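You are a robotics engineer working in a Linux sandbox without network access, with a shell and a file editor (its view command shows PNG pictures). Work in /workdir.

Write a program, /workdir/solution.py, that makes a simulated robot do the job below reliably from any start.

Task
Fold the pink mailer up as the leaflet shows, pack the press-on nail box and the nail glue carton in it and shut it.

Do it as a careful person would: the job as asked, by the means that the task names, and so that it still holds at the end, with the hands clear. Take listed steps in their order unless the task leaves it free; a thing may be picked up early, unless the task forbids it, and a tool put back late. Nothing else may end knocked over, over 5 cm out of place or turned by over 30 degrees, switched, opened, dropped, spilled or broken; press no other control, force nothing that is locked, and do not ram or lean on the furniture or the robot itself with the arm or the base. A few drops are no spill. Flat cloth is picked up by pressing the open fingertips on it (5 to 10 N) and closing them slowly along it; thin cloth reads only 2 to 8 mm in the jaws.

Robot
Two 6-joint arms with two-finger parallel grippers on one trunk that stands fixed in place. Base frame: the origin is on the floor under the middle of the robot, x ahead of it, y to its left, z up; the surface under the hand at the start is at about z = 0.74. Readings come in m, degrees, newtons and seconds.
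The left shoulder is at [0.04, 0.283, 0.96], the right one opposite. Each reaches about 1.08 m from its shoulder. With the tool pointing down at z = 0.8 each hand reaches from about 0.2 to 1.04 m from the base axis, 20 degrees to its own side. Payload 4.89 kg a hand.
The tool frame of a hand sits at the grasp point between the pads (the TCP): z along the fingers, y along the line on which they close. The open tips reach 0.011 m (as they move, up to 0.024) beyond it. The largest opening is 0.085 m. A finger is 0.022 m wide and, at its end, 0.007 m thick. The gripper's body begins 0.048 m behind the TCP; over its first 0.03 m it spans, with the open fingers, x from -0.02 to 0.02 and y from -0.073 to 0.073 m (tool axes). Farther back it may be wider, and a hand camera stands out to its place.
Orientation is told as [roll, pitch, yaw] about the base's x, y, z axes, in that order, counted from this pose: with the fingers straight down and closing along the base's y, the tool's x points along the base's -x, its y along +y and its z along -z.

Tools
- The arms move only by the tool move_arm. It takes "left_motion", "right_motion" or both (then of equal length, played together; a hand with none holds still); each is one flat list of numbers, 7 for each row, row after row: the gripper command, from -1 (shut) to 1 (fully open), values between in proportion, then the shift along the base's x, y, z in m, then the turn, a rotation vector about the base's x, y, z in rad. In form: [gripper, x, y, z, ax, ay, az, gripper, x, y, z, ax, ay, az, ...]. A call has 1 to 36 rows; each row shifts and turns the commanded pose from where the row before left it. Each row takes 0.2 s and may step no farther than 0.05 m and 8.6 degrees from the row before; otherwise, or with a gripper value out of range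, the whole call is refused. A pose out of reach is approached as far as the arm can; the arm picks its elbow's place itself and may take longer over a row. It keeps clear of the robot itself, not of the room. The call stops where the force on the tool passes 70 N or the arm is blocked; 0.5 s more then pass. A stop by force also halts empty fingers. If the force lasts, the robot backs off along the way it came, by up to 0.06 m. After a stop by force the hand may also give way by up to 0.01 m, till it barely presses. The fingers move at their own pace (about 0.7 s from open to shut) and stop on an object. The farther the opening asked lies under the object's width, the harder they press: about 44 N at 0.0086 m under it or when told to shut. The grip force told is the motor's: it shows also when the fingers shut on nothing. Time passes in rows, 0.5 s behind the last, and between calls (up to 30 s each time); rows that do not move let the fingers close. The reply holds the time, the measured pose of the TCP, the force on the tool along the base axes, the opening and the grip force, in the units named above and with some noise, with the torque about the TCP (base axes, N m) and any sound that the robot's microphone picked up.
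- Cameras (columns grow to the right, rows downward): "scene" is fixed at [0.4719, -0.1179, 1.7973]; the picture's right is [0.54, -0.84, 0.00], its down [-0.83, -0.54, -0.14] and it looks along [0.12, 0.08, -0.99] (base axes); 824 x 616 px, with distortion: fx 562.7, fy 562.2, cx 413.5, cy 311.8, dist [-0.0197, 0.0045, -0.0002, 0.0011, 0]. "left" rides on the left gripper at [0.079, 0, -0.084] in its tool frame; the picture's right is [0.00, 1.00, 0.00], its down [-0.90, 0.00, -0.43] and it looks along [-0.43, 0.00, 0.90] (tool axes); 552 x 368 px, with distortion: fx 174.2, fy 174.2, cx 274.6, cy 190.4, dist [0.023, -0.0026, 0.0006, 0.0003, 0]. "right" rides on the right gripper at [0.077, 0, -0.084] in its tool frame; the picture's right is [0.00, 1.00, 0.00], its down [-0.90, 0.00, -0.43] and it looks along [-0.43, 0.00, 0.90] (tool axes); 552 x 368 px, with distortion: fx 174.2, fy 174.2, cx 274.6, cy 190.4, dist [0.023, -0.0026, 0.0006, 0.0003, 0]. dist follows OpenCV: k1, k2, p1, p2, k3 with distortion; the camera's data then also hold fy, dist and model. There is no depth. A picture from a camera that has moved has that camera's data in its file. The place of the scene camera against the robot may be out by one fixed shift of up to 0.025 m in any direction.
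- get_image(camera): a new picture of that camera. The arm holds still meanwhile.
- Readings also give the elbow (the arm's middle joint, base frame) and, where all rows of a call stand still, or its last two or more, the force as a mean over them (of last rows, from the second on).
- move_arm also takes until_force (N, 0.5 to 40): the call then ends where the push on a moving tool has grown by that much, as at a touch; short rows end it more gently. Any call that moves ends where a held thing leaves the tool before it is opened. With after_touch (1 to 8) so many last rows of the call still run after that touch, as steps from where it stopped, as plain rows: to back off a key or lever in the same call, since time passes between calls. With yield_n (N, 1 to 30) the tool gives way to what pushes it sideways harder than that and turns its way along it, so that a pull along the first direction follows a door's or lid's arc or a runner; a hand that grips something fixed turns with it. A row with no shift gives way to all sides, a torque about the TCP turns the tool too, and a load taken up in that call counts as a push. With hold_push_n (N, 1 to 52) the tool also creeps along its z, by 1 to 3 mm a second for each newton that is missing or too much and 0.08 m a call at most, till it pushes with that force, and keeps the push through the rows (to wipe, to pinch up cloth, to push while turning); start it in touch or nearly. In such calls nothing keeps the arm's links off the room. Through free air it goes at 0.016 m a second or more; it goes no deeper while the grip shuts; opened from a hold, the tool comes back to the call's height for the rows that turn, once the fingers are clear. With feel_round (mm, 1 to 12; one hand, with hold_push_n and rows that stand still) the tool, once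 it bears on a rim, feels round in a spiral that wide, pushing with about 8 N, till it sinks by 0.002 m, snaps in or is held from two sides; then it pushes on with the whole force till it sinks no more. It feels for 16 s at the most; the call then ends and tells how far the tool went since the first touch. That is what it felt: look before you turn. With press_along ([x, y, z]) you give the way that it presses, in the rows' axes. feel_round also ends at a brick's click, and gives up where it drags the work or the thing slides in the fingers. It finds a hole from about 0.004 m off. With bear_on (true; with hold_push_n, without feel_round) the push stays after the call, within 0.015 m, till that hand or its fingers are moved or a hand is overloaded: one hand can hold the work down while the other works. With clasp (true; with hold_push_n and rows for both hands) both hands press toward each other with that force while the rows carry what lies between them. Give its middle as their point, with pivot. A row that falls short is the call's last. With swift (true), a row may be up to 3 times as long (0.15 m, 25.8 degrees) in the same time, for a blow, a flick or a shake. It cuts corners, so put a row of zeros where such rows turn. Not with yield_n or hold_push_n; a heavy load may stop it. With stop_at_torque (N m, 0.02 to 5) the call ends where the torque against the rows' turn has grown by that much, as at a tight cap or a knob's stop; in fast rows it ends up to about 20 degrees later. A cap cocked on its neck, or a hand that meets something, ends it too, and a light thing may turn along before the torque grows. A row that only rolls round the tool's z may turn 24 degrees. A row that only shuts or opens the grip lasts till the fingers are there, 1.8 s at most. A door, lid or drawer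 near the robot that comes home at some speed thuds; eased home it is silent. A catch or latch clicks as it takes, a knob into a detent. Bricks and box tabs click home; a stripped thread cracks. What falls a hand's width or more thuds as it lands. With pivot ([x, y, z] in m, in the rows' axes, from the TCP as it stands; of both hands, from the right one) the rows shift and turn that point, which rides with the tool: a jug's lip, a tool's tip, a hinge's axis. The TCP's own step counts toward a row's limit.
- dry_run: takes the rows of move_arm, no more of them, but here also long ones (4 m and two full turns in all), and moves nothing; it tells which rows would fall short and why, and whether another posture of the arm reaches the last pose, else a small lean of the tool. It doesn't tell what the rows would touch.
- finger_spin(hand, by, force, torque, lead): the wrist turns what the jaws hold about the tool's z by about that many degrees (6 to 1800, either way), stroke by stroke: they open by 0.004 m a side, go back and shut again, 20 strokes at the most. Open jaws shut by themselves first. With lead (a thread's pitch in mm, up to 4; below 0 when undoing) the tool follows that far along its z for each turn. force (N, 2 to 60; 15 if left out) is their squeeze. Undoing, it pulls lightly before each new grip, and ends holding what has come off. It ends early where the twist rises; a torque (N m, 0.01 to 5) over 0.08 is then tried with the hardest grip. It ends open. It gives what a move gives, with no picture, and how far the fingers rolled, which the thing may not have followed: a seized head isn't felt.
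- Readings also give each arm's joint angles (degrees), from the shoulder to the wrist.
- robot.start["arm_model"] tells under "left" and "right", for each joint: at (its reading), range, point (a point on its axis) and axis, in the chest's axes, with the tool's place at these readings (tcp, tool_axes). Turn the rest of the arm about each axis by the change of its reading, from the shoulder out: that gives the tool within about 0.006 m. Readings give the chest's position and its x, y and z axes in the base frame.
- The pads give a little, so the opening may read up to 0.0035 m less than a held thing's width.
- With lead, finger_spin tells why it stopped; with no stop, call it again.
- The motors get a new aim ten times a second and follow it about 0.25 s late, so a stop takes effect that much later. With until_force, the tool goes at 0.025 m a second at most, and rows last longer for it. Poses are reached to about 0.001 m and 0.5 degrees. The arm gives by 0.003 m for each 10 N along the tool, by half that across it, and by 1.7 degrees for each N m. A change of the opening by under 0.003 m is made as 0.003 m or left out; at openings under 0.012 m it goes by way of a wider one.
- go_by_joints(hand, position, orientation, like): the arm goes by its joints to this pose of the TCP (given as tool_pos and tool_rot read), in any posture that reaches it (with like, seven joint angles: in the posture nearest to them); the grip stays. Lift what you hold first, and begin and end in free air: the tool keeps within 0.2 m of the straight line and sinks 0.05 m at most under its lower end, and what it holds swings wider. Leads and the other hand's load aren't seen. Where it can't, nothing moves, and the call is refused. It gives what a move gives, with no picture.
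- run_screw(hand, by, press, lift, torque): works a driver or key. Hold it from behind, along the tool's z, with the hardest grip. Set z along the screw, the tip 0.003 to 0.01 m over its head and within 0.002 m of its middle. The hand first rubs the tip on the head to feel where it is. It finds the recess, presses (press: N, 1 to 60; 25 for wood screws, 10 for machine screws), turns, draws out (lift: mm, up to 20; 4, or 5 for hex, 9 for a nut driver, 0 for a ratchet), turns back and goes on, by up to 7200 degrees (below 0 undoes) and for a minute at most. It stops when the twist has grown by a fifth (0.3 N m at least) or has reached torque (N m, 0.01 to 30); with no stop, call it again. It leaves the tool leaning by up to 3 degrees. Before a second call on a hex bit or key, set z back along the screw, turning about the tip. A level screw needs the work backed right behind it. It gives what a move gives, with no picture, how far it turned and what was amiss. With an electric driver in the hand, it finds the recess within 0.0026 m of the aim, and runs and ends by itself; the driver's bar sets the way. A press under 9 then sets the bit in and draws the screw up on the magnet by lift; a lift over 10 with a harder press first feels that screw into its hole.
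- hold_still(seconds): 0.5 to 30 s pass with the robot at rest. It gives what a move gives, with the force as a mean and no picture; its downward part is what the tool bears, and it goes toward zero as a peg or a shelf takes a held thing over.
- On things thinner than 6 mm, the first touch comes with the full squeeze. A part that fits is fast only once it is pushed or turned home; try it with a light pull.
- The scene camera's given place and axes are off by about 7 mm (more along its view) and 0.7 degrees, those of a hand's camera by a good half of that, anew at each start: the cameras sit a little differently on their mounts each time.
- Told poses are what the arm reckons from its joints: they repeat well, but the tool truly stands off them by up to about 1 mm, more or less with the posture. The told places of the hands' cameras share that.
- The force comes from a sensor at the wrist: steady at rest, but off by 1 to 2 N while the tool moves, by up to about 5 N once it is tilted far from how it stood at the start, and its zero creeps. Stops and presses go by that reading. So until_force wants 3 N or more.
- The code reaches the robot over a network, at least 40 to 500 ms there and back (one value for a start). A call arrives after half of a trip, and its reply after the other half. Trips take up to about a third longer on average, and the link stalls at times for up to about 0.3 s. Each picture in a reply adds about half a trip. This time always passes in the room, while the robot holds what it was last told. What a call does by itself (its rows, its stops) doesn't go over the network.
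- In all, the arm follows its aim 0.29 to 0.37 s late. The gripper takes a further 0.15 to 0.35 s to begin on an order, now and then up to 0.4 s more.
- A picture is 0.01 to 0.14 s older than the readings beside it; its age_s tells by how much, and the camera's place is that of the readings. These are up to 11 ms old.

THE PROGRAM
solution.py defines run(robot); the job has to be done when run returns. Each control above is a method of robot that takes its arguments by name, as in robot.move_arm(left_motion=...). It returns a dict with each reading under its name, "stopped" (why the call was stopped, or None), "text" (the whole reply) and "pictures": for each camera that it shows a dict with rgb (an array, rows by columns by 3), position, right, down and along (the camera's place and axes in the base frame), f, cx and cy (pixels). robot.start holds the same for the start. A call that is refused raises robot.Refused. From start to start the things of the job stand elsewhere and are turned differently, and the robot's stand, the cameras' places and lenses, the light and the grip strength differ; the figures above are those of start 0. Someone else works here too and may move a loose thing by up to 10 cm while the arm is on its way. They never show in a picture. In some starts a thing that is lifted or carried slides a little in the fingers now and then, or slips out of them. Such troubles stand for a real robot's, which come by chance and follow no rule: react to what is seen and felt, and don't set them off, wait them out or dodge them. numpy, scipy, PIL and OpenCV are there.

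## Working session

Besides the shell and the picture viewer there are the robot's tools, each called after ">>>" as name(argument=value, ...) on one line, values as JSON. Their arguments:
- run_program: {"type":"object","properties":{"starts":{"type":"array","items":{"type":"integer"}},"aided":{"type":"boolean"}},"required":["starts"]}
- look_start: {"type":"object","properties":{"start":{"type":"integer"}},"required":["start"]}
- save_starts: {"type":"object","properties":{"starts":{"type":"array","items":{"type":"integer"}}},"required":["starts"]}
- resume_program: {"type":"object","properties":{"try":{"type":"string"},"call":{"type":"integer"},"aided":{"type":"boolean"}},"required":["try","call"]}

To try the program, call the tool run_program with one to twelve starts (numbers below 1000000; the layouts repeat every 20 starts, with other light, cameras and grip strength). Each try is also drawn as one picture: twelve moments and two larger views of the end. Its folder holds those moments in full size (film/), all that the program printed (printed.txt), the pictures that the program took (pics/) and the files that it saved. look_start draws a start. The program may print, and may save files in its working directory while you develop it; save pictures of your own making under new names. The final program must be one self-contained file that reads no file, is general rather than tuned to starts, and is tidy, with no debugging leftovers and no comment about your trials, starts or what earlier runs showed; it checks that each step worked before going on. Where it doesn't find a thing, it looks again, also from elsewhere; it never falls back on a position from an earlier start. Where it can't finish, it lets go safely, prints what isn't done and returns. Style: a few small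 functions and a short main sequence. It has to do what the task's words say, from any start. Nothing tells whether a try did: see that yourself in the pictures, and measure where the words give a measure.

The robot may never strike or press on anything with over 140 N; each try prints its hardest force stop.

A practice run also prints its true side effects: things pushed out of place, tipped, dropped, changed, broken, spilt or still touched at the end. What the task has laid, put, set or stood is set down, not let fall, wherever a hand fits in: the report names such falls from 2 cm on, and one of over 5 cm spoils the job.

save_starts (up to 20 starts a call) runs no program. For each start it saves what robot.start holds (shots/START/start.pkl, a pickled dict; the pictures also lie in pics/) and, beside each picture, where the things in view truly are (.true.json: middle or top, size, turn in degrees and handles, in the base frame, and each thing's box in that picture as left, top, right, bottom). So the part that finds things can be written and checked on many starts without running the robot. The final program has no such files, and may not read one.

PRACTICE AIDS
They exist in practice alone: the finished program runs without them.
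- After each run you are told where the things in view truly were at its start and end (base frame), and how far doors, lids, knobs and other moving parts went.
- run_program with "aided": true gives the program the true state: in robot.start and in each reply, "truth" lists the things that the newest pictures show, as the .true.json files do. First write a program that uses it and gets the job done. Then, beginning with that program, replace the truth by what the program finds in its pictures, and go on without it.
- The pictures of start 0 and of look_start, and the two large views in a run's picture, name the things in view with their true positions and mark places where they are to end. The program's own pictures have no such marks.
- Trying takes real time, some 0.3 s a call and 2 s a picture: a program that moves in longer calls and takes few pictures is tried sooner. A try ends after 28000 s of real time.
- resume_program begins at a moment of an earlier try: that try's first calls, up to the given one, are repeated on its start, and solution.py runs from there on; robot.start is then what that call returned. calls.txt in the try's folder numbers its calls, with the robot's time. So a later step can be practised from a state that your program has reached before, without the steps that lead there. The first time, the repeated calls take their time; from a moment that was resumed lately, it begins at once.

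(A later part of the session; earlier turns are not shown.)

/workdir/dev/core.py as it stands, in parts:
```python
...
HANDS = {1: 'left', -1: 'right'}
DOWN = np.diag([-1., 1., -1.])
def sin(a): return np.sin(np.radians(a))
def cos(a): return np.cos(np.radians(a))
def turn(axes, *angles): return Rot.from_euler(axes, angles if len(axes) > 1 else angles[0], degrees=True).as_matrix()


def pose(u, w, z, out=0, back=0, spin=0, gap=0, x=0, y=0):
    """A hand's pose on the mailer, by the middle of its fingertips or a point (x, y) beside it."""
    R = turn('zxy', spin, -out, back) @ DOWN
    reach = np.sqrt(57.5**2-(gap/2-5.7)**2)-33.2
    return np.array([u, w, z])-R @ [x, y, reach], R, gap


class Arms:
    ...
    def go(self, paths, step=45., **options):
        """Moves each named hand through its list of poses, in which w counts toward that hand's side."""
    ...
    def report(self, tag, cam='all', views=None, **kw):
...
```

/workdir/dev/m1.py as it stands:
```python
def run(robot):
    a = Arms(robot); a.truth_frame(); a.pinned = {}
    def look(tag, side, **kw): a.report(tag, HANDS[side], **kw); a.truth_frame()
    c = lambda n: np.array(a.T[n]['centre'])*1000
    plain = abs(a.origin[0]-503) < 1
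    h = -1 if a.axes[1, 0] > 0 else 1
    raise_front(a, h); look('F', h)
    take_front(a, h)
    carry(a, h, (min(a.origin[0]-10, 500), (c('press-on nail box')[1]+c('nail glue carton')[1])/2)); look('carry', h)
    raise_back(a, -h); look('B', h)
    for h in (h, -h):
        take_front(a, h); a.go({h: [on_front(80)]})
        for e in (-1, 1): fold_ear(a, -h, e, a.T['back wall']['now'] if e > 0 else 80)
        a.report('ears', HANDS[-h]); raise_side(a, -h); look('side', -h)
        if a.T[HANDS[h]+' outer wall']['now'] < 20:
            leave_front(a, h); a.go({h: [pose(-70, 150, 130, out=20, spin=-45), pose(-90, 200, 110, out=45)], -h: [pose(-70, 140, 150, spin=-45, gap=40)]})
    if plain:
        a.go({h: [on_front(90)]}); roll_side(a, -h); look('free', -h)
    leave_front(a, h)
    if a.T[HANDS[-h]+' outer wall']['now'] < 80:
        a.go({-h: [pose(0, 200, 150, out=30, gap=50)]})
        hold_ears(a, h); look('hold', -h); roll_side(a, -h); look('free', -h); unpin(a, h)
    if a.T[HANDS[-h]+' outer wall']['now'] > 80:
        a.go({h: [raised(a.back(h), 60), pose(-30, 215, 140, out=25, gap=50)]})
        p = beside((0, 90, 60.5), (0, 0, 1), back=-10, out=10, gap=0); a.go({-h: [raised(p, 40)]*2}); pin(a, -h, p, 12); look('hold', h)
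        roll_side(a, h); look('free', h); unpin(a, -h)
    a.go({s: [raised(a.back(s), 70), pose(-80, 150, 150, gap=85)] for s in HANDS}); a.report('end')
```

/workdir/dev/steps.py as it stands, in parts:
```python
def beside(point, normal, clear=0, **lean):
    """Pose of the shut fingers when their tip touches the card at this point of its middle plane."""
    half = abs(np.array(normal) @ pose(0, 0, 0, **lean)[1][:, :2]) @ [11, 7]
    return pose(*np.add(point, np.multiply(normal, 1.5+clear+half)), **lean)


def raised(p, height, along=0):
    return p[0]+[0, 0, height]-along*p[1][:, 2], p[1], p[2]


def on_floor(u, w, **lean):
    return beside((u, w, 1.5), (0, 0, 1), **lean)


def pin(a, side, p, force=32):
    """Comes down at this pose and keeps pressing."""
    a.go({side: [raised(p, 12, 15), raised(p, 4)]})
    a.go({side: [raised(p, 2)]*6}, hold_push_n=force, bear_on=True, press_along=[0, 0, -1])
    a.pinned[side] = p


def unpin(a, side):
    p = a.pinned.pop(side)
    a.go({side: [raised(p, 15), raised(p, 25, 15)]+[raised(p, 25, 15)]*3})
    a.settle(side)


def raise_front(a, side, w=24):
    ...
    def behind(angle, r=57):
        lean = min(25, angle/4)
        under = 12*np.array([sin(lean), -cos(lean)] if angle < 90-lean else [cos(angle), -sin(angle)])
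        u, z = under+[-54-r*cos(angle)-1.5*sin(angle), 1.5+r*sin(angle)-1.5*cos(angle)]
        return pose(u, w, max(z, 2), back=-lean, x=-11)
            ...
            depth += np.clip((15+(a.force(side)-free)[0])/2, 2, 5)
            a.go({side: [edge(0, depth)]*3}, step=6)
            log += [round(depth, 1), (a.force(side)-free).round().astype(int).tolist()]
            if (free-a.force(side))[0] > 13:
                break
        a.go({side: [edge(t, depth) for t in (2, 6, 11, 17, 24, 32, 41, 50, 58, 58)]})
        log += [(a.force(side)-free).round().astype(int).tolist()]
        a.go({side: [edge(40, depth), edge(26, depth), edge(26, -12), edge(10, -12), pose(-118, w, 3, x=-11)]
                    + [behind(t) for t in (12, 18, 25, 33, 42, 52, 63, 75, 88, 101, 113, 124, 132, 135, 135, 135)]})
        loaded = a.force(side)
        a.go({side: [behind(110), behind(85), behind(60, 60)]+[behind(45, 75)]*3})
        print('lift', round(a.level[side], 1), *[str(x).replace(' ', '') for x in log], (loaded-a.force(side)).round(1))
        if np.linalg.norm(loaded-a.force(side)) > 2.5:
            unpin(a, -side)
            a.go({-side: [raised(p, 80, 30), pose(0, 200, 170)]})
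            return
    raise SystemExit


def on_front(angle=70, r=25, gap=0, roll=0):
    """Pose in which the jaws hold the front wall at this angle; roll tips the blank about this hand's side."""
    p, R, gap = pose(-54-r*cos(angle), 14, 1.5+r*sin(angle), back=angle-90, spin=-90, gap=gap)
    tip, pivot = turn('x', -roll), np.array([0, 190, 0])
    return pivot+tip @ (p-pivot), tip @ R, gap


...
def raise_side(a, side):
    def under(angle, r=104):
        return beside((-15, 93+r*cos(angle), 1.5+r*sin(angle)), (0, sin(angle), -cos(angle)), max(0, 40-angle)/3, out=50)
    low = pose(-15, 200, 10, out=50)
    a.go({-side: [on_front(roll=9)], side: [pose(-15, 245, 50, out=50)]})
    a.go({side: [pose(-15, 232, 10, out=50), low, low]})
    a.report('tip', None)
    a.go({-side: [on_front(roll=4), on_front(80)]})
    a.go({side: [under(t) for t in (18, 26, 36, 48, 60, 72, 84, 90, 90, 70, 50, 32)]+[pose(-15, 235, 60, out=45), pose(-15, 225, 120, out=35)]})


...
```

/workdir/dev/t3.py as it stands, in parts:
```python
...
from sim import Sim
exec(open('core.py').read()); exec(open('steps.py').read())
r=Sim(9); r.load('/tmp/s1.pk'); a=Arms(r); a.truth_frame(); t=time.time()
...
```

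```bash
cd /workdir/dev; cat sim.py; echo -----; cat loc.py; echo ----; cat steps_old1.py | sed -n 1,200p
```

```text
"""Own rough MuJoCo stand-in for the robot and the mailer (development only)."""
import numpy as np, mujoco, cv2, pickle, json
from scipy.spatial import ConvexHull
from scipy.spatial.transform import Rotation as Rot
R0 = np.diag([-1., 1., -1.])
def S(v): return ' '.join(f'{x:.6g}' for x in np.ravel(v))
TH = 1.5
def panels():
    P = {}  # name: parent, pivot(u,v), axis, polygon, width
    P['floor'] = (None, (0, 0), None, [(-54, -93), (54, -93), (54, 93), (-54, 93)], 0)
    P['front wall'] = ('floor', (-54, 0), (0, 1, 0), [(-54, -90), (-112.5, -90), (-112.5, 90), (-54, 90)], 180)
    P['back wall'] = ('floor', (54, 0), (0, -1, 0), [(54, -90), (113, -90), (113, 90), (54, 90)], 180)
    P['lid'] = ('back wall', (113, 0), (0, -1, 0), [(113, -82), (217.6, -82), (217.6, 82), (113, 82)], 164)
    P['tuck flap'] = ('lid', (217.6, 0), (0, -1, 0), [(217.6, -76), (254, -76), (265, -71), (270, -60), (270, 60), (265, 71), (254, 76), (217.6, 76)], 152)
    for n, s in (('left', 1), ('right', -1)):
        ax = (s, 0, 0)
        for e, q in (('front', -1), ('back', 1)):
            P[f'{n} {e} ear'] = (f'{e} wall', (q*84, s*90), ax, [(q*(54+r), s*(90+t)) for t, r in [(0, 3), (45, 3), (48, 6), (48, 41), (22, 55), (0, 57)]], 54)
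        P[f'{n} outer wall'] = ('floor', (0, s*93.2), ax, [(u, s*v) for u, v in [(-55.5, 93.2), (55.5, 93.2), (55.5, 152.4), (-55.5, 152.4)]], 111)
        P[f'{n} wall top'] = (f'{n} outer wall', (0, s*152.4), ax, [(u, s*v) for u, v in [(-52, 152.4), (52, 152.4), (52, 159.1), (-52, 159.1)]], 104)
        P[f'{n} inner wall'] = (f'{n} wall top', (0, s*159.1), ax, [(u, s*v) for u, v in [(-51, 159.1), (51, 159.1), (48.5, 216.5), (-48.5, 216.5)]], 102)
        P[f'{n} lid wing'] = ('lid', (164, s*82), ax, [(u, s*v) for u, v in [(116, 82), (120, 94), (128, 106), (143, 120), (162, 131), (196, 131), (212, 82)]], 96)
    return P
def hand_xml(h, bit):
    ct = f'contype="{bit}" conaffinity="{1|(6^bit)}"'
    def box(p, s, n, rgba='.2 .2 .2 1', extra=''): return f'<geom name="{h}_{n}" type="box" pos="{S(np.array(p)/1e3)}" size="{S(np.array(s)/1e3)}" {ct} rgba="{rgba}" mass="0.01" friction="0.7" priority="1" {extra}/>'
    def bar(a, b, hx, hy, n):
        a, b = np.array(a, float), np.array(b, float); d = b-a
        return box((0, *(a+b)/2), (hx, hy, np.linalg.norm(d)/2+3), n, extra=f'euler="{-np.arctan2(d[0], d[1])} 0 0"')
    x = f'<body name="{h}" gravcomp="1"><freejoint name="{h}"/><inertial pos="0 0 0" mass="3" diaginertia=".03 .03 .03"/><body name="{h}_base" pos="0 0 -0.0484" gravcomp="1">'
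    x += f'<geom name="{h}_body" type="cylinder" pos="0 0 .006" size=".0375 .056" {ct} rgba=".3 .3 .3 1" mass=".01"/>'
    x += box((0, 0, 70), (24, 30, 9), 'neck')+box((0, 0, 83), (17, 16, 7), 'palm')
    x += box((79, 0, 50), (14, 14, 11), 'cam', '.1 .1 .4 1', 'euler="0 -0.445 0"')+box((52, 0, 44), (20, 4, 4), 'strut')
    for k, q in (('a', '1 0 0 0'), ('b', '0 0 0 1')):
        j = lambda n, e: f'<joint name="{h}_{n}{k}" axis="1 0 0" {e} solimplimit="0.95 0.99 0.001" solreflimit="0.005 1"/>'
        x += f'<body quat="{q}" gravcomp="1"><body pos="0 0.0306 0.0549" gravcomp="1">'+j('driver', 'range="0 0.8" armature="0.005" damping="0.1"')+bar((0, 0), (31.5, -4.5), 9, 6, 'drv'+k)
        x += f'<body name="{h}_coupler{k}" pos="0 0.0315 -0.0045" gravcomp="1">'+j('coupler', 'range="-1.57 0" armature="0.001"')+bar((0, 0), (6, 48), 13.5, 5.5, 'cpl'+k)+'</body></body>'
        x += '<body pos="0 0.0132 0.0609" gravcomp="1">'+j('spring', 'range="-0.297 0.8" armature="0.001" stiffness="0.05" springref="2.62" damping="0.00125"')+bar((0, 0), (37, 44), 19, 5.5, 'knk'+k)
        x += f'<body name="{h}_follower{k}" pos="0 0.055 0.0375" gravcomp="1">'+j('follower', 'range="-0.873 0.873" armature="0.001" pos="0 -0.018 0.0065"')+bar((0, 0), (-14, 12), 13.5, 5, 'fol'+k)
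        x += box((0, -15.7, 29), (7.5, 3, 15.5), 'back'+k)+box((0, -22.2, 32.27), (11, 3.5, 18.75), 'pad'+k, '.6 .6 .6 1')+'</body></body></body>'
    return x+'</body></body>'
class Refused(Exception): pass
class Sim:
    Refused = Refused
    def __init__(s, start=9, keep=0.55, tau=0.22, mu_table=0.4, shift=(0, 0, 0)):
        s.keep, s.tau = keep, tau; s.lag = .16
        st = pickle.load(open(f'/workdir/shots/{start}/start.pkl', 'rb')); s.model = st['arm_model']; T = {}
        for c in ('scene', 'left', 'right'):
            for t in json.load(open(f'/workdir/shots/{start}/pics/000_{c}.true.json'))['things']: T[t['name']] = t
        s.P = panels(); mesh = ''
        def body(n):
            nonlocal mesh
            par, piv, ax, poly, w = s.P[n]
            v = [((u-piv[0])/1e3, (t-piv[1])/1e3, z*TH/1e3) for u, t in poly for z in (-1, 1)]
            mesh += f'<mesh name="{n}" vertex="{S(v)}"/>'
            if par is None:
                m = T['pink mailer']
                x = f'<body name="{n}" pos="{m["centre"][0]+shift[0]} {m["centre"][1]+shift[1]} 0.7415" euler="0 0 {np.radians(m["yaw"]+90+shift[2])}"><joint type="free" armature="0"/>'
            else:
                pp = s.P[par][1]
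                x = f'<body name="{n}" pos="{(piv[0]-pp[0])/1e3} {(piv[1]-pp[1])/1e3} 0"><joint name="{n}" axis="{S(ax)}" armature="2e-5" damping="{w*2e-5}" range="-3 3.1"/>'
            A = np.array(poly, float); rectl = len(poly) == 4 and 'inner' not in n
            shape = f'type="box" pos="{S(np.append(A.mean(0)-piv, 0)/1e3)}" size="{S(np.append(np.ptp(A, axis=0)/2, TH)/1e3)}"' if rectl else f'type="mesh" mesh="{n}"'
            col = '.9 .55 .65 1' if 'ear' not in n and 'wing' not in n else '.95 .75 .5 1'
            x += f'<geom name="{n}" {shape} density="170" rgba="{col}" contype="1" conaffinity="1" friction="{mu_table}"/>'
            return x+''.join(body(c) for c in s.P if s.P[c][0] == n)+'</body>'
        x = body('floor')
        for n, col in (('press-on nail box', '.6 .4 .8 1'), ('nail glue carton', '.1 .4 .2 1')):
            t = T[n]
            x += f'<body name="{n}" pos="{t["centre"][0]} {t["centre"][1]} 0.7485" euler="0 0 {np.radians(t["yaw"])}"><freejoint/><geom name="{n}" type="box" size="{S(np.array(t["size"])/2)}" mass=".03" rgba="{col}" friction="{mu_table}"/></body>'
        eq = act = ten = ''
        for h in ('left', 'right'):
            sg = 1 if h == 'left' else -1
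            for k in 'ab': eq += f'<connect anchor="0 0 0" body1="{h}_follower{k}" body2="{h}_coupler{k}" solimp="0.99 0.999 0.001" solref="0.003 1"/>'
            for k in 'ab': eq += f'<joint joint1="{h}_coupler{k}" solimp="0.99 0.999 0.001" solref="0.003 1"/>'
            eq += f'<joint joint1="{h}_drivera" joint2="{h}_driverb" solimp="0.95 0.99 0.001" solref="0.005 1"/>'
            for q in (-1, 1): eq += f'<connect name="{h}_tab{q}" active="false" anchor="{q*.028} {sg*.0574} 0" body1="{h} inner wall" body2="floor" solref="0.01 1"/>'
            ten += f'<fixed name="{h}"><joint joint="{h}_drivera" coef=".5"/><joint joint="{h}_driverb" coef=".5"/></fixed>'
            act += f'<position name="{h}" tendon="{h}" kp="60" kv="3" forcerange="-5 5"/>'
        xml = f'''<mujoco><compiler angle="radian"/><option timestep="0.001" cone="elliptic" impratio="10" integrator="implicitfast" noslip_iterations="3"/>
        <default><geom solref="0.003 1" solimp="0.98 0.999 0.001"/></default><asset>{mesh}</asset><worldbody>
        <geom name="table" type="box" pos="0.8 0 0.72" size="0.7 0.7 0.02" rgba=".8 .7 .5 1" friction="{mu_table}"/>{x}{hand_xml('left', 2)}{hand_xml('right', 4)}</worldbody>
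        <equality>{eq}</equality><tendon>{ten}</tendon><actuator>{act}</actuator></mujoco>'''
        s.m = m = mujoco.MjModel.from_xml_string(xml); s.d = d = mujoco.MjData(m)
        s.cmd = {}; s.aim = {}; s.g = {}; s.q = {}
        for h in ('left', 'right'):
            p = np.array(st[h+'_tool_pos']); s.cmd[h] = [p, R0.copy()]; s.aim[h] = [p.copy(), R0.copy()]; s.g[h] = 1.
            d.joint(h).qpos = [*(p-R0 @ [0, 0, .09]), 0, 0, 1, 0]
            a = m.joint(h).dofadr[0]; m.dof_damping[a:a+3] = 230; m.dof_damping[a+3:a+6] = 2
            s.q[h] = np.zeros(7)
            for q in (-1, 1): m.eq_data[m.equality(f'{h}_tab{q}').id, 3:6] = [q*.028, (.0862 if h == 'left' else -.0862), .0018]
        s.cr = [n for n in s.P if n != 'floor']; s.jid = np.array([m.joint(n).id for n in s.cr]); s.qa = m.jnt_qposadr[s.jid]
        s.ty = np.array([s.P[n][4] for n in s.cr])/180*tau; s.top = np.full(len(s.cr), np.radians(7.5)); s.low = -s.top.copy()
        s.frames = []; s.warned = set(); s.sound = []; s.quiet = False; s.focus = None; s.hits = {}
        s.crease(); mujoco.mj_forward(m, d); s.start = s.reply(None); s.start['arm_model'] = s.model
    def crease(s):
        q = s.d.qpos[s.qa]; y = np.radians(7.5)
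        s.top = np.maximum(s.top, q); s.low = np.minimum(s.low, q)
        up = s.top > 1.9*y; dn = ~up & (s.low < -1.9*y)
        rest = up*s.keep*(s.top-y)+dn*s.keep*(s.low+y); far = np.where(up, s.top, np.where(dn, -s.low, 1.9*y))
        s.m.qpos_spring[s.qa] = rest; s.m.jnt_stiffness[s.jid] = s.ty*np.interp(far, [.8, 1.5], [1.35, 1])/(far-abs(rest))
    def pose(s, h):
        b = s.d.body(h); R = b.xmat.reshape(3, 3); return b.xpos+R @ [0, 0, .09], R.copy()
    def wrench(s, h):
        p, R = s.pose(h); pa, Ra = s.aim[h]
        f = 2700*((pa-Ra[:, 2]*.02)-(p-R[:, 2]*.02)); z = R[:, 2]*.07
        M = Ra @ R.T; w = .5*np.array([M[2, 1]-M[1, 2], M[0, 2]-M[2, 0], M[1, 0]-M[0, 1]])
        return f, 34*w+np.array([z[1]*f[2]-z[2]*f[1], z[2]*f[0]-z[0]*f[2], z[0]*f[1]-z[1]*f[0]]), R
    def force(s, h):
        return -s.wrench(h)[0]
    def opening(s, h): return float(np.linalg.norm(s.d.geom(h+'_pada').xpos-s.d.geom(h+'_padb').xpos)-.007)
    def advance(s, T, vel, until=None, f0=None, push=None):
        m, d = s.m, s.d; n = int(round(T/.004))
        dR = {h: Rot.from_rotvec(vel[h][3:]*.004).as_matrix() for h in vel}
        for i in range(n):
            for k, h in enumerate(('left', 'right')):
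                if h in vel: s.cmd[h] = [s.cmd[h][0]+vel[h][:3]*.004, dR[h] @ s.cmd[h][1]]
                if push and h in vel: s.cmd[h][0] = s.cmd[h][0]+push[1]*.004*np.clip((push[0]+s.force(h) @ push[1])*.0007, -.03, .03)
                M = s.cmd[h][1] @ s.aim[h][1].T; v = np.r_[s.cmd[h][0]-s.aim[h][0], .5*(M[2, 1]-M[1, 2]), .5*(M[0, 2]-M[2, 0]), .5*(M[1, 0]-M[0, 1])]/s.lag
                if abs(v).max() > 1e-6: s.aim[h] = [s.aim[h][0]+v[:3]*.004, cv2.Rodrigues(v[3:]*.004)[0] @ s.aim[h][1]]
                f, t, R = s.wrench(h); a = m.joint(h).dofadr[0]; z = s.aim[h][1][:, 2]*.09; w = v[3:]
                d.qfrc_applied[a:a+3] = f+230*(v[:3]-np.array([w[1]*z[2]-w[2]*z[1], w[2]*z[0]-w[0]*z[2], w[0]*z[1]-w[1]*z[0]])); d.qfrc_applied[a+3:a+6] = R.T @ (t+2*w)
                half = (s.g[h]+1)/2*42.5; goal = np.arcsin(37/57.5)-np.arcsin((half-5.7)/57.5)+(.02 if s.g[h] <= -1 else 0)
                d.ctrl[k] += np.clip(goal-d.ctrl[k], -.0046, .0046)
            s.crease(); mujoco.mj_step(m, d, 4)
            if i % 5 == 0:
                s.latch()
                for h in vel:
                    if until and np.any(vel[h]) and np.linalg.norm(s.force(h)-f0[h]) > until: return h
        s.contacts()
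    def latch(s):
        for h, sg in (('left', 1), ('right', -1)):
            e = s.m.equality(h+'_tab1').id
            if s.d.eq_active[e]: continue
            a, f = s.d.body(h+' inner wall'), s.d.body('floor')
            p = f.xmat.reshape(3, 3).T @ (a.xpos+a.xmat.reshape(3, 3) @ [0, sg*.0574, 0]-f.xpos)
            if np.linalg.norm(p-[0, sg*.0862, .0018]) < .002:
                s.d.eq_active[e] = s.d.eq_active[s.m.equality(h+'_tab-1').id] = 1; s.sound.append('click'); print(f'   [sim {s.d.time:.1f}] {h} tabs click')
    def contacts(s):
        f = np.zeros(6)
        for i, c in enumerate(s.d.contact):
            a, b = sorted(s.m.geom(g).name for g in c.geom)
            ha, hb = '_' in a, '_' in b
            if not (ha or hb): continue
            fine = lambda n: '_pad' in n or '_back' in n
            if (ha and hb) or not fine(a if ha else b):
                mujoco.mj_contactForce(s.m, s.d, i, f)
                if f[0] > .3 and (a, b) not in s.warned:
                    s.warned.add((a, b)); print(f'   [sim {s.d.time:.1f}] contact {a} / {b} {f[0]:.1f} N')
    def fk(s, h, q):
        M = s.model[h]; R = np.eye(3); t = np.zeros(3); pts = []; ax = []
        for p, a, x in zip(M['point'], M['axis'], q):
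            p = np.array(p)+[0, 0, .96]; a = np.array(a); pts.append(R @ p+t); ax.append(R @ a)
            if a.any(): Q = Rot.from_rotvec(a*x).as_matrix(); t = R @ (p-Q @ p)+t; R = R @ Q
        return R @ (np.array(M['tcp'])+[0, 0, .96])+t, R @ np.array(M['tool_axes']).T, np.array(pts), np.array(ax)
    def ik(s, h):
        p, R = s.cmd[h]; q = s.q[h]; M = s.model[h]
        for _ in range(12):
            P, Q, pts, ax = s.fk(h, q); e = np.r_[p-P, .2*Rot.from_matrix(R @ Q.T).as_rotvec()]
            if np.linalg.norm(e) < 2e-4: break
            J = np.vstack([np.cross(ax, P-pts).T, .2*ax.T]); q = q+J.T @ np.linalg.solve(J @ J.T+1e-5*np.eye(6), e)
            q = np.radians(np.clip(np.degrees(q)+M['at'], *np.array(M['range']).T)-M['at'])
        s.q[h] = q; deg = np.degrees(q)+M['at']
        if np.linalg.norm(e) > 2e-3: s.warn(f'{h} out of reach {deg.round()}', (h, 'reach'))
        if abs(deg[5]) < 15 or abs(deg[5]) > 165: s.warn(f'{h} wrist near singular {deg.round()}', (h, 'sing'))
        n = ax[1]*np.sign(ax[1] @ (pts[4]-pts[5])); w1 = pts[5]+n*.127; el = pts[3]
        return [(el, el-n*.13, .06), (el, w1, .045), (w1+n*.05, w1-n*.05, .042), (pts[5]+(pts[5]-pts[6])*.55, pts[5], .042), (w1, pts[5], .04), (pts[5], pts[6], .04), (pts[6]-Q[:, 2]*.03, P-Q[:, 2]*.17, .04)]
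    def warn(s, text, key):
        if key not in s.warned: s.warned.add(key); print(f'   [sim {s.d.time:.1f}] {text}')
    def arms(s):
        s.caps = {h: s.ik(h) for h in ('left', 'right')}; t = np.linspace(0, 1, 12)[:, None]
        pts = {h: (np.vstack([a+t*(b-a) for a, b, r in c]), np.repeat([r for a, b, r in c], 12)) for h, c in s.caps.items()}
        (A, ra), (B, rb) = pts['left'], pts['right']; D = np.linalg.norm(A[:, None]-B, axis=2)-ra[:, None]-rb
        if D.min() < .02: i, j = np.unravel_index(D.argmin(), D.shape); s.warn(f'arms {D.min()*1e3:.0f} mm apart, links {i//12},{j//12}', ('arms', D.min() < 0))
        for h, (A, r) in pts.items():
            if (A[:, 2]-r).min() < .76: s.warn(f'{h} arm {((A[:, 2]-r).min()-.74)*1e3:.0f} mm over table', (h, 'low'))
            if (A[:, 0]-r)[A[:, 2] < .86].min(initial=1) < .15: s.warn(f'{h} arm near trunk', (h, 'trunk'))
    def move_arm(s, left_motion=None, right_motion=None, until_force=None, **kw):
        M = {h: np.reshape(v, (-1, 7)) for h, v in (('left', left_motion), ('right', right_motion)) if v is not None}
        stop = None; f0 = {h: s.force(h) for h in M}
        for i in range(len(next(iter(M.values())))):
            T = .2
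            for h in M:
                r = M[h][i]; assert np.linalg.norm(r[1:4]) <= .05001 and np.degrees(np.linalg.norm(r[4:])) <= (24 if np.allclose(np.cross(r[4:], s.cmd[h][1][:, 2]), 0, atol=2e-3) else 8.6) and abs(r[0]) <= 1, r
                if until_force: T = max(T, np.ceil(np.linalg.norm(r[1:4])/.025/.004)*.004)
                if abs(r[0]-s.g[h]) > 1e-6 and not r[1:].any(): T = max(T, np.ceil((.3+abs(r[0]-s.g[h])*.35)/.004)*.004)
                s.g[h] = r[0]
            hit = s.advance(T, {h: M[h][i, 1:]/T for h in M}, until_force or 70, f0, (kw['hold_push_n'], np.array(kw['press_along'])) if 'hold_push_n' in kw else None)
            s.arms()
            if hit:
                stop = f'stopped in row {i+1} ({hit} hand): the force on the tool '+('changed by as much as was asked' if until_force else 'passed its limit')
                s.cmd[hit][0] = s.aim[hit][0] = s.aim[hit][0]+.7*(s.pose(hit)[0]-s.aim[hit][0]); break
        s.advance(.7, {}); return s.reply(stop)
    def hold_still(s, seconds): s.advance(min(seconds, 1), {}); return s.reply(None)
    def get_image(s, camera): r = s.reply(None); r['pictures'] = {}; return r
    def truth(s):
        out = []
        for n in list(s.P)+['press-on nail box', 'nail glue carton']:
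            b = s.d.body(n); R = b.xmat.reshape(3, 3); t = {'name': 'pink mailer' if n == 'floor' else ('pink mailer '+n if n in s.P else n), 'centre': b.xpos.round(4).tolist()}
            t['yaw'] = round(float(np.degrees(np.arctan2(R[1, 0], R[0, 0])))-(90 if n == 'floor' else 0), 1); t['tilt'] = round(float(np.degrees(np.arccos(min(1, R[2, 2])))))
            if n in s.cr: t['now'] = round(float(np.degrees(s.d.joint(n).qpos[0])), 1); t['handles'] = [t['centre']]
            out.append(t)
        return out
    def reply(s, stop):
        r = {'stopped': stop, 'time': round(s.d.time, 1), 'truth': s.truth(), 'text': ' '.join(s.sound), 'pictures': {}}; s.sound = []
        for h in ('left', 'right'):
            p, R = s.pose(h)
            r.update({h+'_tool_pos': p.round(4).tolist(), h+'_tool_rot': Rot.from_matrix(R @ R0).as_euler('xyz', degrees=True).round(1).tolist(), h+'_wrist_force': s.force(h).round(1).tolist(), h+'_torque': [0, 0, 0],
                      h+'_opening': round(max(0, s.opening(h)), 4), h+'_grasp_force': round(abs(float(s.d.actuator(h).force[0]))*9, 1), h+'_joint angles': (np.degrees(s.q[h])+s.model[h]['at']).round(1).tolist()})
        return r
    def solids(s, arms):
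        m, d = s.m, s.d; a = np.linspace(0, 2*np.pi, 12, endpoint=False)
        for g in range(1, m.ngeom):
            z = m.geom_size[g]
            if m.geom_type[g] == 6: V = np.array([(i, j, k) for i in (-1, 1) for j in (-1, 1) for k in (-1, 1)])*z
            elif m.geom_type[g] == 5: V = np.array([(z[0]*np.cos(t), z[0]*np.sin(t), k*z[1]) for t in a for k in (-1, 1)])
            else: i = m.geom_dataid[g]; V = m.mesh_vert[m.mesh_vertadr[i]:][:m.mesh_vertnum[i]]
            c = m.geom_rgba[g, :3].copy()
            if m.geom(g).name.startswith('right_'): c = c+[.0, .15, .25]
            yield V @ d.geom_xmat[g].reshape(3, 3).T+d.geom_xpos[g], c
        if arms:
            for caps in s.caps.values():
                for p, q, r in caps:
                    w = (q-p)/np.linalg.norm(q-p); e = np.cross(w, [.3, .5, .81]); e /= np.linalg.norm(e); f = np.cross(w, e)
                    yield np.array([x+r*(e*np.cos(t)+f*np.sin(t)) for t in a for x in (p, q)]), np.array([.75, .8, .85])
    def render(s, az, el, span=.42, size=(330, 270), at=None, arms=False):
        f = s.d.body('floor'); at = f.xpos+f.xmat.reshape(3, 3) @ (np.array(at if at is not None else (0, 0, 70))/1e3)
        az = np.radians(az)+np.arctan2(f.xmat[3], f.xmat[0]); el = np.radians(el)
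        fw = np.array([np.cos(az)*np.cos(el), np.sin(az)*np.cos(el), -np.sin(el)]); rt = np.array([np.sin(az), -np.cos(az), 0]); dn = np.cross(fw, rt)
        W, H = size; img = np.full((H, W, 3), (215, 205, 180), np.uint8); Z = np.full((H, W), 9.); ID = np.zeros((H, W), int); C = np.array([rt, dn, fw])
        for k, (V, col) in enumerate(s.solids(arms)):
            Q = (V-at) @ C.T; Q[:, :2] = Q[:, :2]*W/span+[W/2, H/2]; hull = ConvexHull((V-at) @ C.T)
            for tri, eq in zip(hull.simplices, hull.equations):
                if eq[2] > -1e-4: continue
                lo = np.maximum(np.floor(Q[tri, :2].min(0)).astype(int), 0); hi = np.minimum(np.ceil(Q[tri, :2].max(0)).astype(int)+1, (W, H))
                if (hi <= lo).any(): continue
                mk = np.zeros((hi[1]-lo[1], hi[0]-lo[0]), np.uint8); cv2.fillConvexPoly(mk, np.round((Q[tri, :2]-lo)*16).astype(np.int32), 1, shift=4)
                X, Y = np.meshgrid((np.arange(lo[0], hi[0])-W/2)*span/W, (np.arange(lo[1], hi[1])-H/2)*span/W)
                z = np.clip(-(eq[3]+eq[0]*X+eq[1]*Y)/eq[2], Q[tri, 2].min(), Q[tri, 2].max()); sl = np.s_[lo[1]:hi[1], lo[0]:hi[0]]; ok = (mk > 0) & (z < Z[sl])
                Z[sl][ok] = z[ok]; ID[sl][ok] = k+1; img[sl][ok] = np.clip(255*col*(.6+.45*abs(eq[:3] @ [.35, .6, .72])), 0, 255)
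        e = (ID != np.roll(ID, 1, 0)) | (ID != np.roll(ID, 1, 1)); img[e] = img[e]//2
        return img
    def shot(s, tag, views=((20, 30), (-90, 0)), **kw):
        for az, el in views:
            im = s.render(az, el, **kw); cv2.putText(im, str(tag), (4, 14), 0, .5, (0, 0, 0), 1); s.frames.append(im)
    def sheet(s, n=4, path='/workdir/view/s.png'):
        F = s.frames+[np.zeros_like(s.frames[0])]*(-len(s.frames) % n)
        cv2.imwrite(path, np.vstack([np.hstack(F[i:i+n]) for i in range(0, len(F), n)])[..., ::-1])
    def save(s, path):
        pickle.dump((s.d.qpos.copy(), s.d.ctrl.copy(), s.d.eq_active.copy(), s.top, s.low, s.cmd, s.aim, s.g, s.q, s.d.time), open(path, 'wb'))
    def load(s, path):
        s.d.qpos[:], s.d.ctrl[:], s.d.eq_active[:], s.top, s.low, s.cmd, s.aim, s.g, s.q, s.d.time = pickle.load(open(path, 'rb'))
        s.crease(); mujoco.mj_forward(s.m, s.d); s.advance(.1, {}); s.arms(); s.start = s.reply(None); s.start['arm_model'] = s.model
-----
import sys,time
from sim import Sim
exec(open('../solution.py').read())
r=Sim(int(sys.argv[1])); t=time.time(); run(r); print(time.time()-t); r.sheet(6)
----


def beside(point, normal, clear=0, **lean):
    """Pose of the shut fingers when their tip touches the card at this point of its middle plane."""
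    half = abs(np.array(normal) @ pose(0, 0, 0, **lean)[1][:, :2]) @ [11, 7]
    return pose(*np.add(point, np.multiply(normal, 1.5+clear+half)), **lean)


def raised(p, height, along=0):
    return p[0]+[0, 0, height]-along*p[1][:, 2], p[1], p[2]


def on_floor(u, w, **lean):
    return beside((u, w, 1.5), (0, 0, 1), **lean)


def pin(a, side, p, force=42):
    """Comes down at this pose and keeps pressing."""
    a.go({side: [raised(p, 0, 25), raised(p, 3)]})
    a.go({side: [raised(p, 2)]*7}, hold_push_n=force, bear_on=True, press_along=[0, 0, -1])
    a.pinned[side] = p


def unpin(a, side):
    p = a.pinned.pop(side)
    a.go({side: [raised(p, 15), raised(p, 25, 15)]+[raised(p, 25, 15)]*3})
    a.settle(side)


def lift(a, side, at, push, angles, rest):
    """Lifts a flap that lies flat by pressing on its edge. at(angle, depth) is the finger's pose, push the force."""
    way = at(0, 1)[0]-at(0, 0)[0]
    way /= np.linalg.norm(way)
    for attempt in range(4):
        a.go({side: [raised(at(0, -8), 4)]*4})
        a.settle(side)
        free, depth = a.force(side), 0
        a.go({side: [raised(at(0, -8), -2.5)]*4})
        fz = (a.force(side)-free)[2]
        a.level[side] += 0.38*fz-2.7
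        a.go({side: [at(0, -8)]})
        log = []
        for _ in range(6):
            depth += np.clip((push+(a.force(side)-free) @ way)/2, 2, 4.5)
            a.go({side: [at(0, depth)]*3}, step=6)
            log += [round(depth, 1), (a.force(side)-free).round().astype(int).tolist()]
            if (free-a.force(side)) @ way > 0.85*push:
                break
        a.go({side: [at(t, depth) for t in angles+[angles[-1]]*2]})
        loaded = a.force(side)
        a.go({side: [at((angles[-1]+rest)/2, depth), at(rest, depth), at(rest, depth)]+[at(rest, -16)]*3})
        held = np.linalg.norm(loaded-a.force(side))
        print('lift', round(a.level[side], 1), *[str(x).replace(' ', '') for x in log], round(held, 1))
        if held > 2.5:
            return
        a.go({side: [at(rest*k/3, -16) for k in (2, 1, 0.3)]})
    raise SystemExit


def drag(a, to):
    side = 1 if a.origin[1] > 0 else -1
    p = on_floor(0, 0, gap=85)
    a.go({side: [raised(p, 90)]}); pin(a, side, p, 18)
    start, yaw = a.origin.copy(), np.degrees(np.arctan2(a.axes[1, 0], a.axes[0, 0]))
    a.origin, a.axes = np.array([*to, start[2]]), np.eye(3)
    a.go({side: [raised(p, 2)]*3}, step=12, hold_push_n=18, press_along=[0, 0, -1])
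    unpin(a, side)
    if side < 0: a.go({side: [pose(0, 200, 200)]})


def lift_back(a):
    def edge(angle, depth, r=176):
        return pose(54+r*cos(angle), 76-min(depth, 3+(depth-3)*(1+2*cos(angle))/3), r*sin(angle), back=-min(angle, 24), spin=-90, x=-11)
    p = on_floor(25, 0, back=-35, gap=85)
    a.go({1: [raised(p, 0, 90)], -1: [pose(230, 110, 70, spin=-90)]}); pin(a, 1, p)
    lift(a, -1, edge, 10, [.5, 1.5, 3, 5, 7, 9.5, 12, 15, 18, 21, 25, 30, 36, 43, 51, 60, 70, 81, 93, 105], 55)
    unpin(a, 1)


def lift_front(a, w=25):
    def edge(angle, depth):
        r = 58.5-depth*min(1, 1.2-angle/100)
        return pose(-54-r*cos(angle)-1.5*sin(angle), w, r*sin(angle), x=-11, back=-max(0, angle-20)/3)
    p = on_floor(-30, -w, back=30, gap=85)
    a.go({-1: [pose(130, 200, 170, spin=-60), pose(0, 200, 170), pose(-135, 120, 70)], 1: [pose(-30, -w, 50, gap=85), raised(p, 0, 30)]}); pin(a, 1, p)
    a.go({-1: [pose(-130, w, 30)]})
    lift(a, -1, edge, 13, [3, 7, 12, 18, 25, 32, 40, 50, 60, 68], 33)
    unpin(a, 1)


def bend_back(a, top):
    def at(angle, r):
        return beside((54+r*cos(angle), 35, 1.5+r*sin(angle)), (sin(angle), 0, -cos(angle)), out=8, back=14, spin=-90)
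    p = on_floor(-30, 0, back=-40, gap=85)
    a.go({-1: [pose(-120, 130, 70), pose(0, 200, 150, spin=-45), pose(200, 150, 130, spin=-90), pose(240, 115, 110, 8, 14, -90)]})
    a.go({1: [raised(p, 10, 25)]}); pin(a, 1, p)
    a.go({-1: [at(t, r) for t, r in ((30, 200), (40, 200), (50, 201), (60, 203), (70, 204), (80, 205), (92, 205), (104, 200), (112, 180), (119, 160), (125, 135), (130, 110), (top, 100), (top, 100), (top, 100))]})
    a.report('Btop', 'right')
    a.go({-1: [at(t, r) for t, r in ((122, 140), (108, 185), (85, 203), (65, 208), (55, 215))]+[pose(170, 150, 240, spin=-45)]})
    unpin(a, 1)


def bend_front(a, top, w=25):
    def at(angle, r=45):
        return beside((-54-r*cos(angle), w, 1.5+r*sin(angle)), (-sin(angle), 0, -cos(angle)), back=-36)
    p = on_floor(28, 25, back=5, gap=85)
    a.go({-1: [pose(0, 220, 200), pose(-140, 150, 90, back=-20)], 1: [pose(-15, 15, 50, back=-15, gap=85), raised(p, 30)]}); pin(a, 1, p)
    a.go({-1: [pose(-140, w, 30, back=-30), pose(-122, w, 14, back=-36)]+[at(t) for t in (25, 35, 47, 60, 75, 90, 105, 120, 130)]+[at(top)]*3})
    a.report('Ftop', 'right')
    a.go({-1: [at(110, 47), at(80, 50), at(50, 55), pose(-120, 100, 70, back=-20)]}, step=30)
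    unpin(a, 1)


def fold_ear(a, side, end, wall, last=166):
    def at(angle, s=35, r=22, clear=0):
        inward = np.array([-end*sin(wall), 0, cos(wall)])
        hinge = np.array([end*(54+r*cos(wall)), 90, 1.5+r*sin(wall)])
        return beside(hinge+s*(sin(angle)*inward+[0, cos(angle), 0]), -cos(angle)*inward+[0, sin(angle), 0], clear, out=45, back=-14*np.clip(angle/90, 0, 1)*(end > 0))
    u = end*(72+22*cos(wall)+12)
    a.go({side: [pose(u, 175, 60, out=45), pose(u, 127, 20, out=45)]+[at(t) for t in range(0, last, 20)]+[at(last)]*2}, step=30)
    a.go({side: [at(140), at(115), at(90, clear=8), pose(0, 150, 70, out=45)]}, step=30)


def lift_side(a, side):
    def edge(angle, depth, r=108):
        return pose(-49+depth, 93+r*cos(angle), r*sin(angle), out=-min(angle, 24, max(0, 75-angle)), x=-11)
    a.go({side: [pose(-72, 201, 50)]})
    lift(a, side, edge, 9, [.7, 2, 4, 7, 10, 13, 17, 21, 26, 32, 40, 50, 60, 70, 80], 40)
    a.go({side: [pose(-70, 215, 90, gap=50)]})


def hold_ears(a, side):
    def at(wall, dz=0):
        u, z = 54+45.3*cos(wall)-41*sin(wall), 3+45.3*sin(wall)+41*cos(wall)
        return pose(0, 93, z+dz, spin=-90, gap=2*u-7+(90-wall)/4)
    a.go({side: [at(66, 60), at(66, 8)]+[at(t, -2) for t in range(66, 91, 2)]+[at(90, -6), at(90, -9), at(90, -9), at(90, -9)]})
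    a.pinned[side] = at(90)


def roll_side(a, side):
    def inner(w, z, out, gap=50):
        return pose(0, w, z, out=out, gap=gap, y=-gap/2)
    a.go({side: [inner(220, 60, 35), inner(185, 55, 35), inner(158, 82, 35), inner(130, 98, 35), inner(100, 102, 35), inner(85, 98, 33), inner(70, 88, 30), inner(60, 75, 27), inner(56, 62, 22), inner(56, 62, 22)]}, step=20)
    a.report('over', HANDS[side], views=((0, 0),))
    a.go({side: [inner(56, 50, 15), inner(57, 38, 8), inner(60, 25, 0, 42), inner(62, 18, 0, 38), inner(62, 18, 0, 38)]}, step=20)
    a.report('down', HANDS[side], views=((0, 0),))
    a.go({side: [pose(0, 90-(g-10)*.3, 16, gap=g) for g in (32, 26, 20, 14)]+[pose(0, 90, 16, gap=7)]*4})
    a.report('shut', HANDS[side], views=((0, 0),))
    a.go({side: [pose(0, 90, 17, gap=30), pose(0, 90, 17, gap=30), pose(0, 90, 90, gap=30)]})
```

View /workdir/start0/pics/000_scene.png

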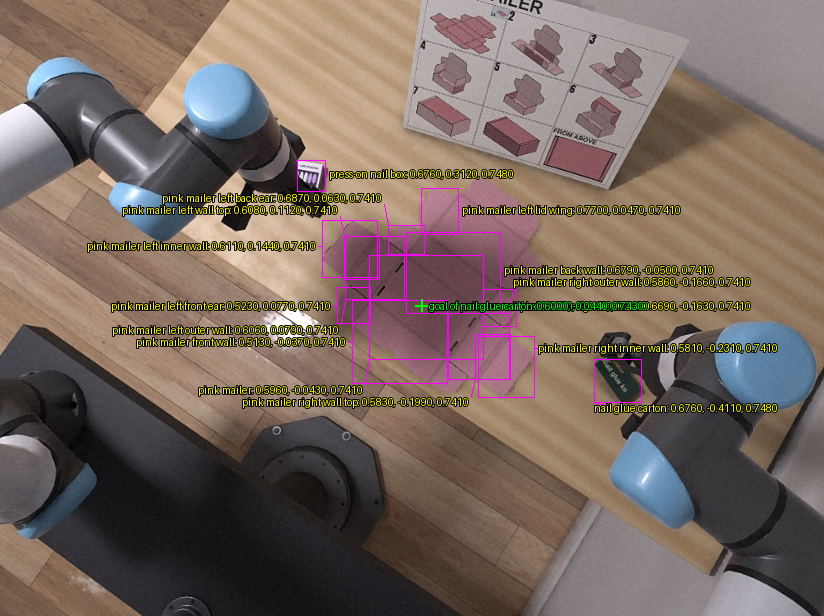

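```bash
cd /workdir/dev; python3 - <<'E'
s=open('steps.py').read()
s=s.replace("for t in (12, 18, 25, 33, 42, 52, 63, 75, 88, 101, 113, 124, 132, 135, 135, 135)]","for t in (12, 18, 25, 33, 42, 52, 63, 75, 88, 98, 100, 100)]")
s=s.replace("[behind(110), behind(85), behind(60, 60)]+[behind(45, 75)]*3","[behind(80), behind(55, 60)]+[behind(35, 75)]*3")
i=s.index('def on_front'); j=s.index('def fold_ear')
s=s[:i]+'''def on_front(angle, r=25, gap=0, roll=0):
    """Pose in which the jaws hold the front wall at this angle; roll tips the blank about this hand's side."""
    p, R, gap = pose(-54-r*cos(angle), 14, 1.5+r*sin(angle), back=angle-90, spin=-90, gap=gap)
    tip, pivot = turn('x', -roll), np.array([0, 190, 0])
    return pivot+tip @ (p-pivot), tip @ R, gap


def take_front(a, side, angle):
    a.go({side: [on_front(angle, r, 46) for r in (110, 68, 25, 25)]+[on_front(angle, gap=g) for g in (28, 10, 0, 0, 0, 0, 0)]})


def leave_front(a, side, angle):
    a.go({side: [on_front(angle)]+[on_front(angle, gap=40)]*4+[on_front(angle, 95, 40)]})


def carry(a, side, angle, to):
    a.go({side: [raised(on_front(angle), 2)]})
    a.origin, a.axes = np.array([*to, a.origin[2]]), np.eye(3)
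    a.go({side: [raised(on_front(angle), 2), on_front(angle)]}, step=20)


def raise_back(a, side, top=131):
    def hook(angle, r=190, w=76, depth=20, out=50, back=0, swing=0):
        return raised(beside((54+r*cos(angle), w, 1.5+r*sin(angle)), (sin(angle), 0, -cos(angle)), out=out, back=back, spin=-90, swing=swing), 0, -depth)
    low = pose(240, 58, 12, out=50, spin=-90, swing=25)
    a.go({-side: [on_front(58, roll=8), on_front(58, roll=16)], side: [pose(170, 220, 110, out=25, spin=-45), pose(265, 120, 50, out=50, spin=-90, swing=25)]})
    a.go({side: [pose(256, 92, 12, out=50, spin=-90, swing=25), low, low]})
    a.report('tip', HANDS[side])
    a.go({-side: [on_front(58, roll=r) for r in (12, 8, 4, 0)]})
    leave_front(a, -side, 58)
    p = on_floor(-22, 0, back=-40, gap=85)
    a.go({-side: [pose(-75, 0, 95, back=-32, gap=85), raised(p, 12, 60)]}); pin(a, -side, p)
    a.report('pin', HANDS[side])
    a.go({side: [hook(t, swing=max(0, 37-t)) for t in (12, 16, 21, 27, 34, 42, 50)]+[hook(58, 196, 76, 20, 44, 2), hook(67, 203, 75, 20, 36, 5), hook(76, 211, 69, 19, 27, 8), hook(85, 215, 58, 18, 17, 11)]
                + [hook(t, r, 38, d, 8, 14) for t, r, d in ((94, 216, 16), (104, 200, 0), (112, 180, 0), (118, 160, 0), (123, 135, 0), (127, 110, 0), (top, 95, 0), (top, 95, 0), (top, 95, 0))]})
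    a.report('Btop', HANDS[side])
    a.go({side: [hook(t, r, 38, 0, 8, 14) for t, r in ((122, 140), (108, 185), (85, 203), (65, 208), (55, 215))]+[pose(170, 170, 240, spin=-45)]})
    unpin(a, -side)
    a.go({-side: [raised(p, 12, 70)], side: [pose(0, 230, 170, out=20)]})


def bend_front(a, side, top=133, w=25):
    def at(angle, r=45):
        return beside((-54-r*cos(angle), w, 1.5+r*sin(angle)), (-sin(angle), 0, -cos(angle)), back=-36)
    p = on_floor(28, 25, back=5, gap=85)
    a.go({side: [pose(-140, 170, 110, back=-20)], -side: [pose(-15, 15, 80, back=-15, gap=85), raised(p, 40)]}); pin(a, -side, p)
    a.go({side: [pose(-130, w, 40, back=-36)]+[at(t) for t in (35, 47, 60, 75, 90, 105, 120, 130)]+[at(top)]*3})
    a.report('Ftop', None)
    a.go({side: [at(110, 47), at(80, 50), at(50, 55), pose(-120, 100, 70, back=-20), pose(-90, 200, 110, out=30)]}, step=30)
    unpin(a, -side)
    a.go({-side: [pose(-10, 20, 90, gap=85)]})


'''+s[j:]
s=s.replace("on_front(roll=9)","on_front(75, roll=9)").replace("[on_front(roll=4), on_front(80)]","[on_front(78, roll=4), on_front(80)]")
open('steps.py','w').write(s)
c=open('core.py').read()
c=c.replace("gap=0, x=0, y=0):","gap=0, x=0, y=0, swing=0):").replace("R = turn('zxy', spin, -out, back) @ DOWN","R = turn('z', -swing) @ turn('zxy', spin, -out, back) @ DOWN")
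open('core.py','w').write(c)
m=open('m1.py').read()
m=m.replace("take_front(a, h)\n    carry(a, h, (","take_front(a, h, 58)\n    carry(a, h, 58, (")
m=m.replace("raise_back(a, -h); look('B', h)","raise_back(a, -h); look('B', h)\n    bend_front(a, -h); look('F2', h)")
m=m.replace("take_front(a, h); a.go","take_front(a, h, 70); a.go").replace("leave_front(a, h)","leave_front(a, h, 70)")
open('m1.py','w').write(m)
E
cat core.py steps.py m1.py > ../solution.py; python3 loc.py 5
```

```text
lift -0.0 5.0 [-12,0,1] 7.0 [-15,0,1] [-14,0,10] [-4.6 -0.   2.5]
F t25.5  [0,0,0]o0 [0,0,0]o0 1,-0 y14| FW48
carry t32.6  [0,0,0]o0 [0,0,1]o4 1,0 y0| FW56
tip t38.2  [0,0,0]o0 [0,0,0]o4 1,-9 y-0 tilt14| FW52
pin t47.9  [0,0,0]o0 [0,0,31]o85 8,-6 y-5| FW48
Btop t53.4  [0,0,0]o0 [0,0,31]o85 8,-6 y-5|
B t60.7  [0,0,0]o0 [0,0,0]o84 8,-6 y-5|
Ftop t69.5  [-8,1,1]o0 [0,1,31]o85 0,0 y-5|
F2 t75.2  [0,0,0]o0 [0,0,0]o84 0,-0 y-5| FW67
ears t92.2  [0,0,0]o0 [0,0,0]o4 1,-0 y-5| FW79 LFE85
tip t94.8  [0,0,0]o0 [0,0,0]o4 1,-0 y-5|
side t99.8  [0,0,0]o0 [0,0,0]o4 0,0 y-5| LOW41
ears t121.6  [0,0,1]o4 [0,0,0]o0 1,0 y-5| RFE85
tip t124.2  [0,0,0]o4 [0,0,0]o0 1,0 y-5|
side t129.2  [0,1,2]o4 [0,0,0]o0 1,0 y-5| ROW41
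hold t137.5  [6,-3,17]o16 [0,0,0]o49 1,0 y-5 tilt2| FW92 LFE88 RFE88
over t142.4  [4,-1,16]o17 [0,-4,5]o49 -1,2 y-4| ROW90 RWT78 RIW12
down t144.1  [5,-1,16]o16 [0,2,3]o37 -1,2 y-4| RIW75
   [sim 144.9] right tabs click
shut t146.4  CLICK [4,-1,16]o17 [-1,3,-1]o10 -1,2 y-4| RIW102
free t148.1  [4,-2,16]o17 [0,0,0]o28 -1,2 y-4|
hold t157.4  [0,0,0]o49 [0,0,11]o0 -1,1 y-4| RWT81 RIW98
over t162.1  [0,4,5]o49 [0,0,11]o0 0,0 y-4| LOW90 LWT77 LIW12
down t163.8  [0,-2,3]o37 [0,0,11]o0 0,0 y-4| LOW88 LWT84 LIW68
   [sim 164.6] left tabs click
shut t166.1  CLICK [0,0,0]o10 [0,0,11]o0 0,-0 y-4| LWT79 LIW101
free t167.8  [0,0,0]o28 [0,0,11]o0 0,-0 y-4| LIW99
end t171.2  [0,0,0]o84 [0,0,0]o84 0,0 y-4|
44.74121904373169
```

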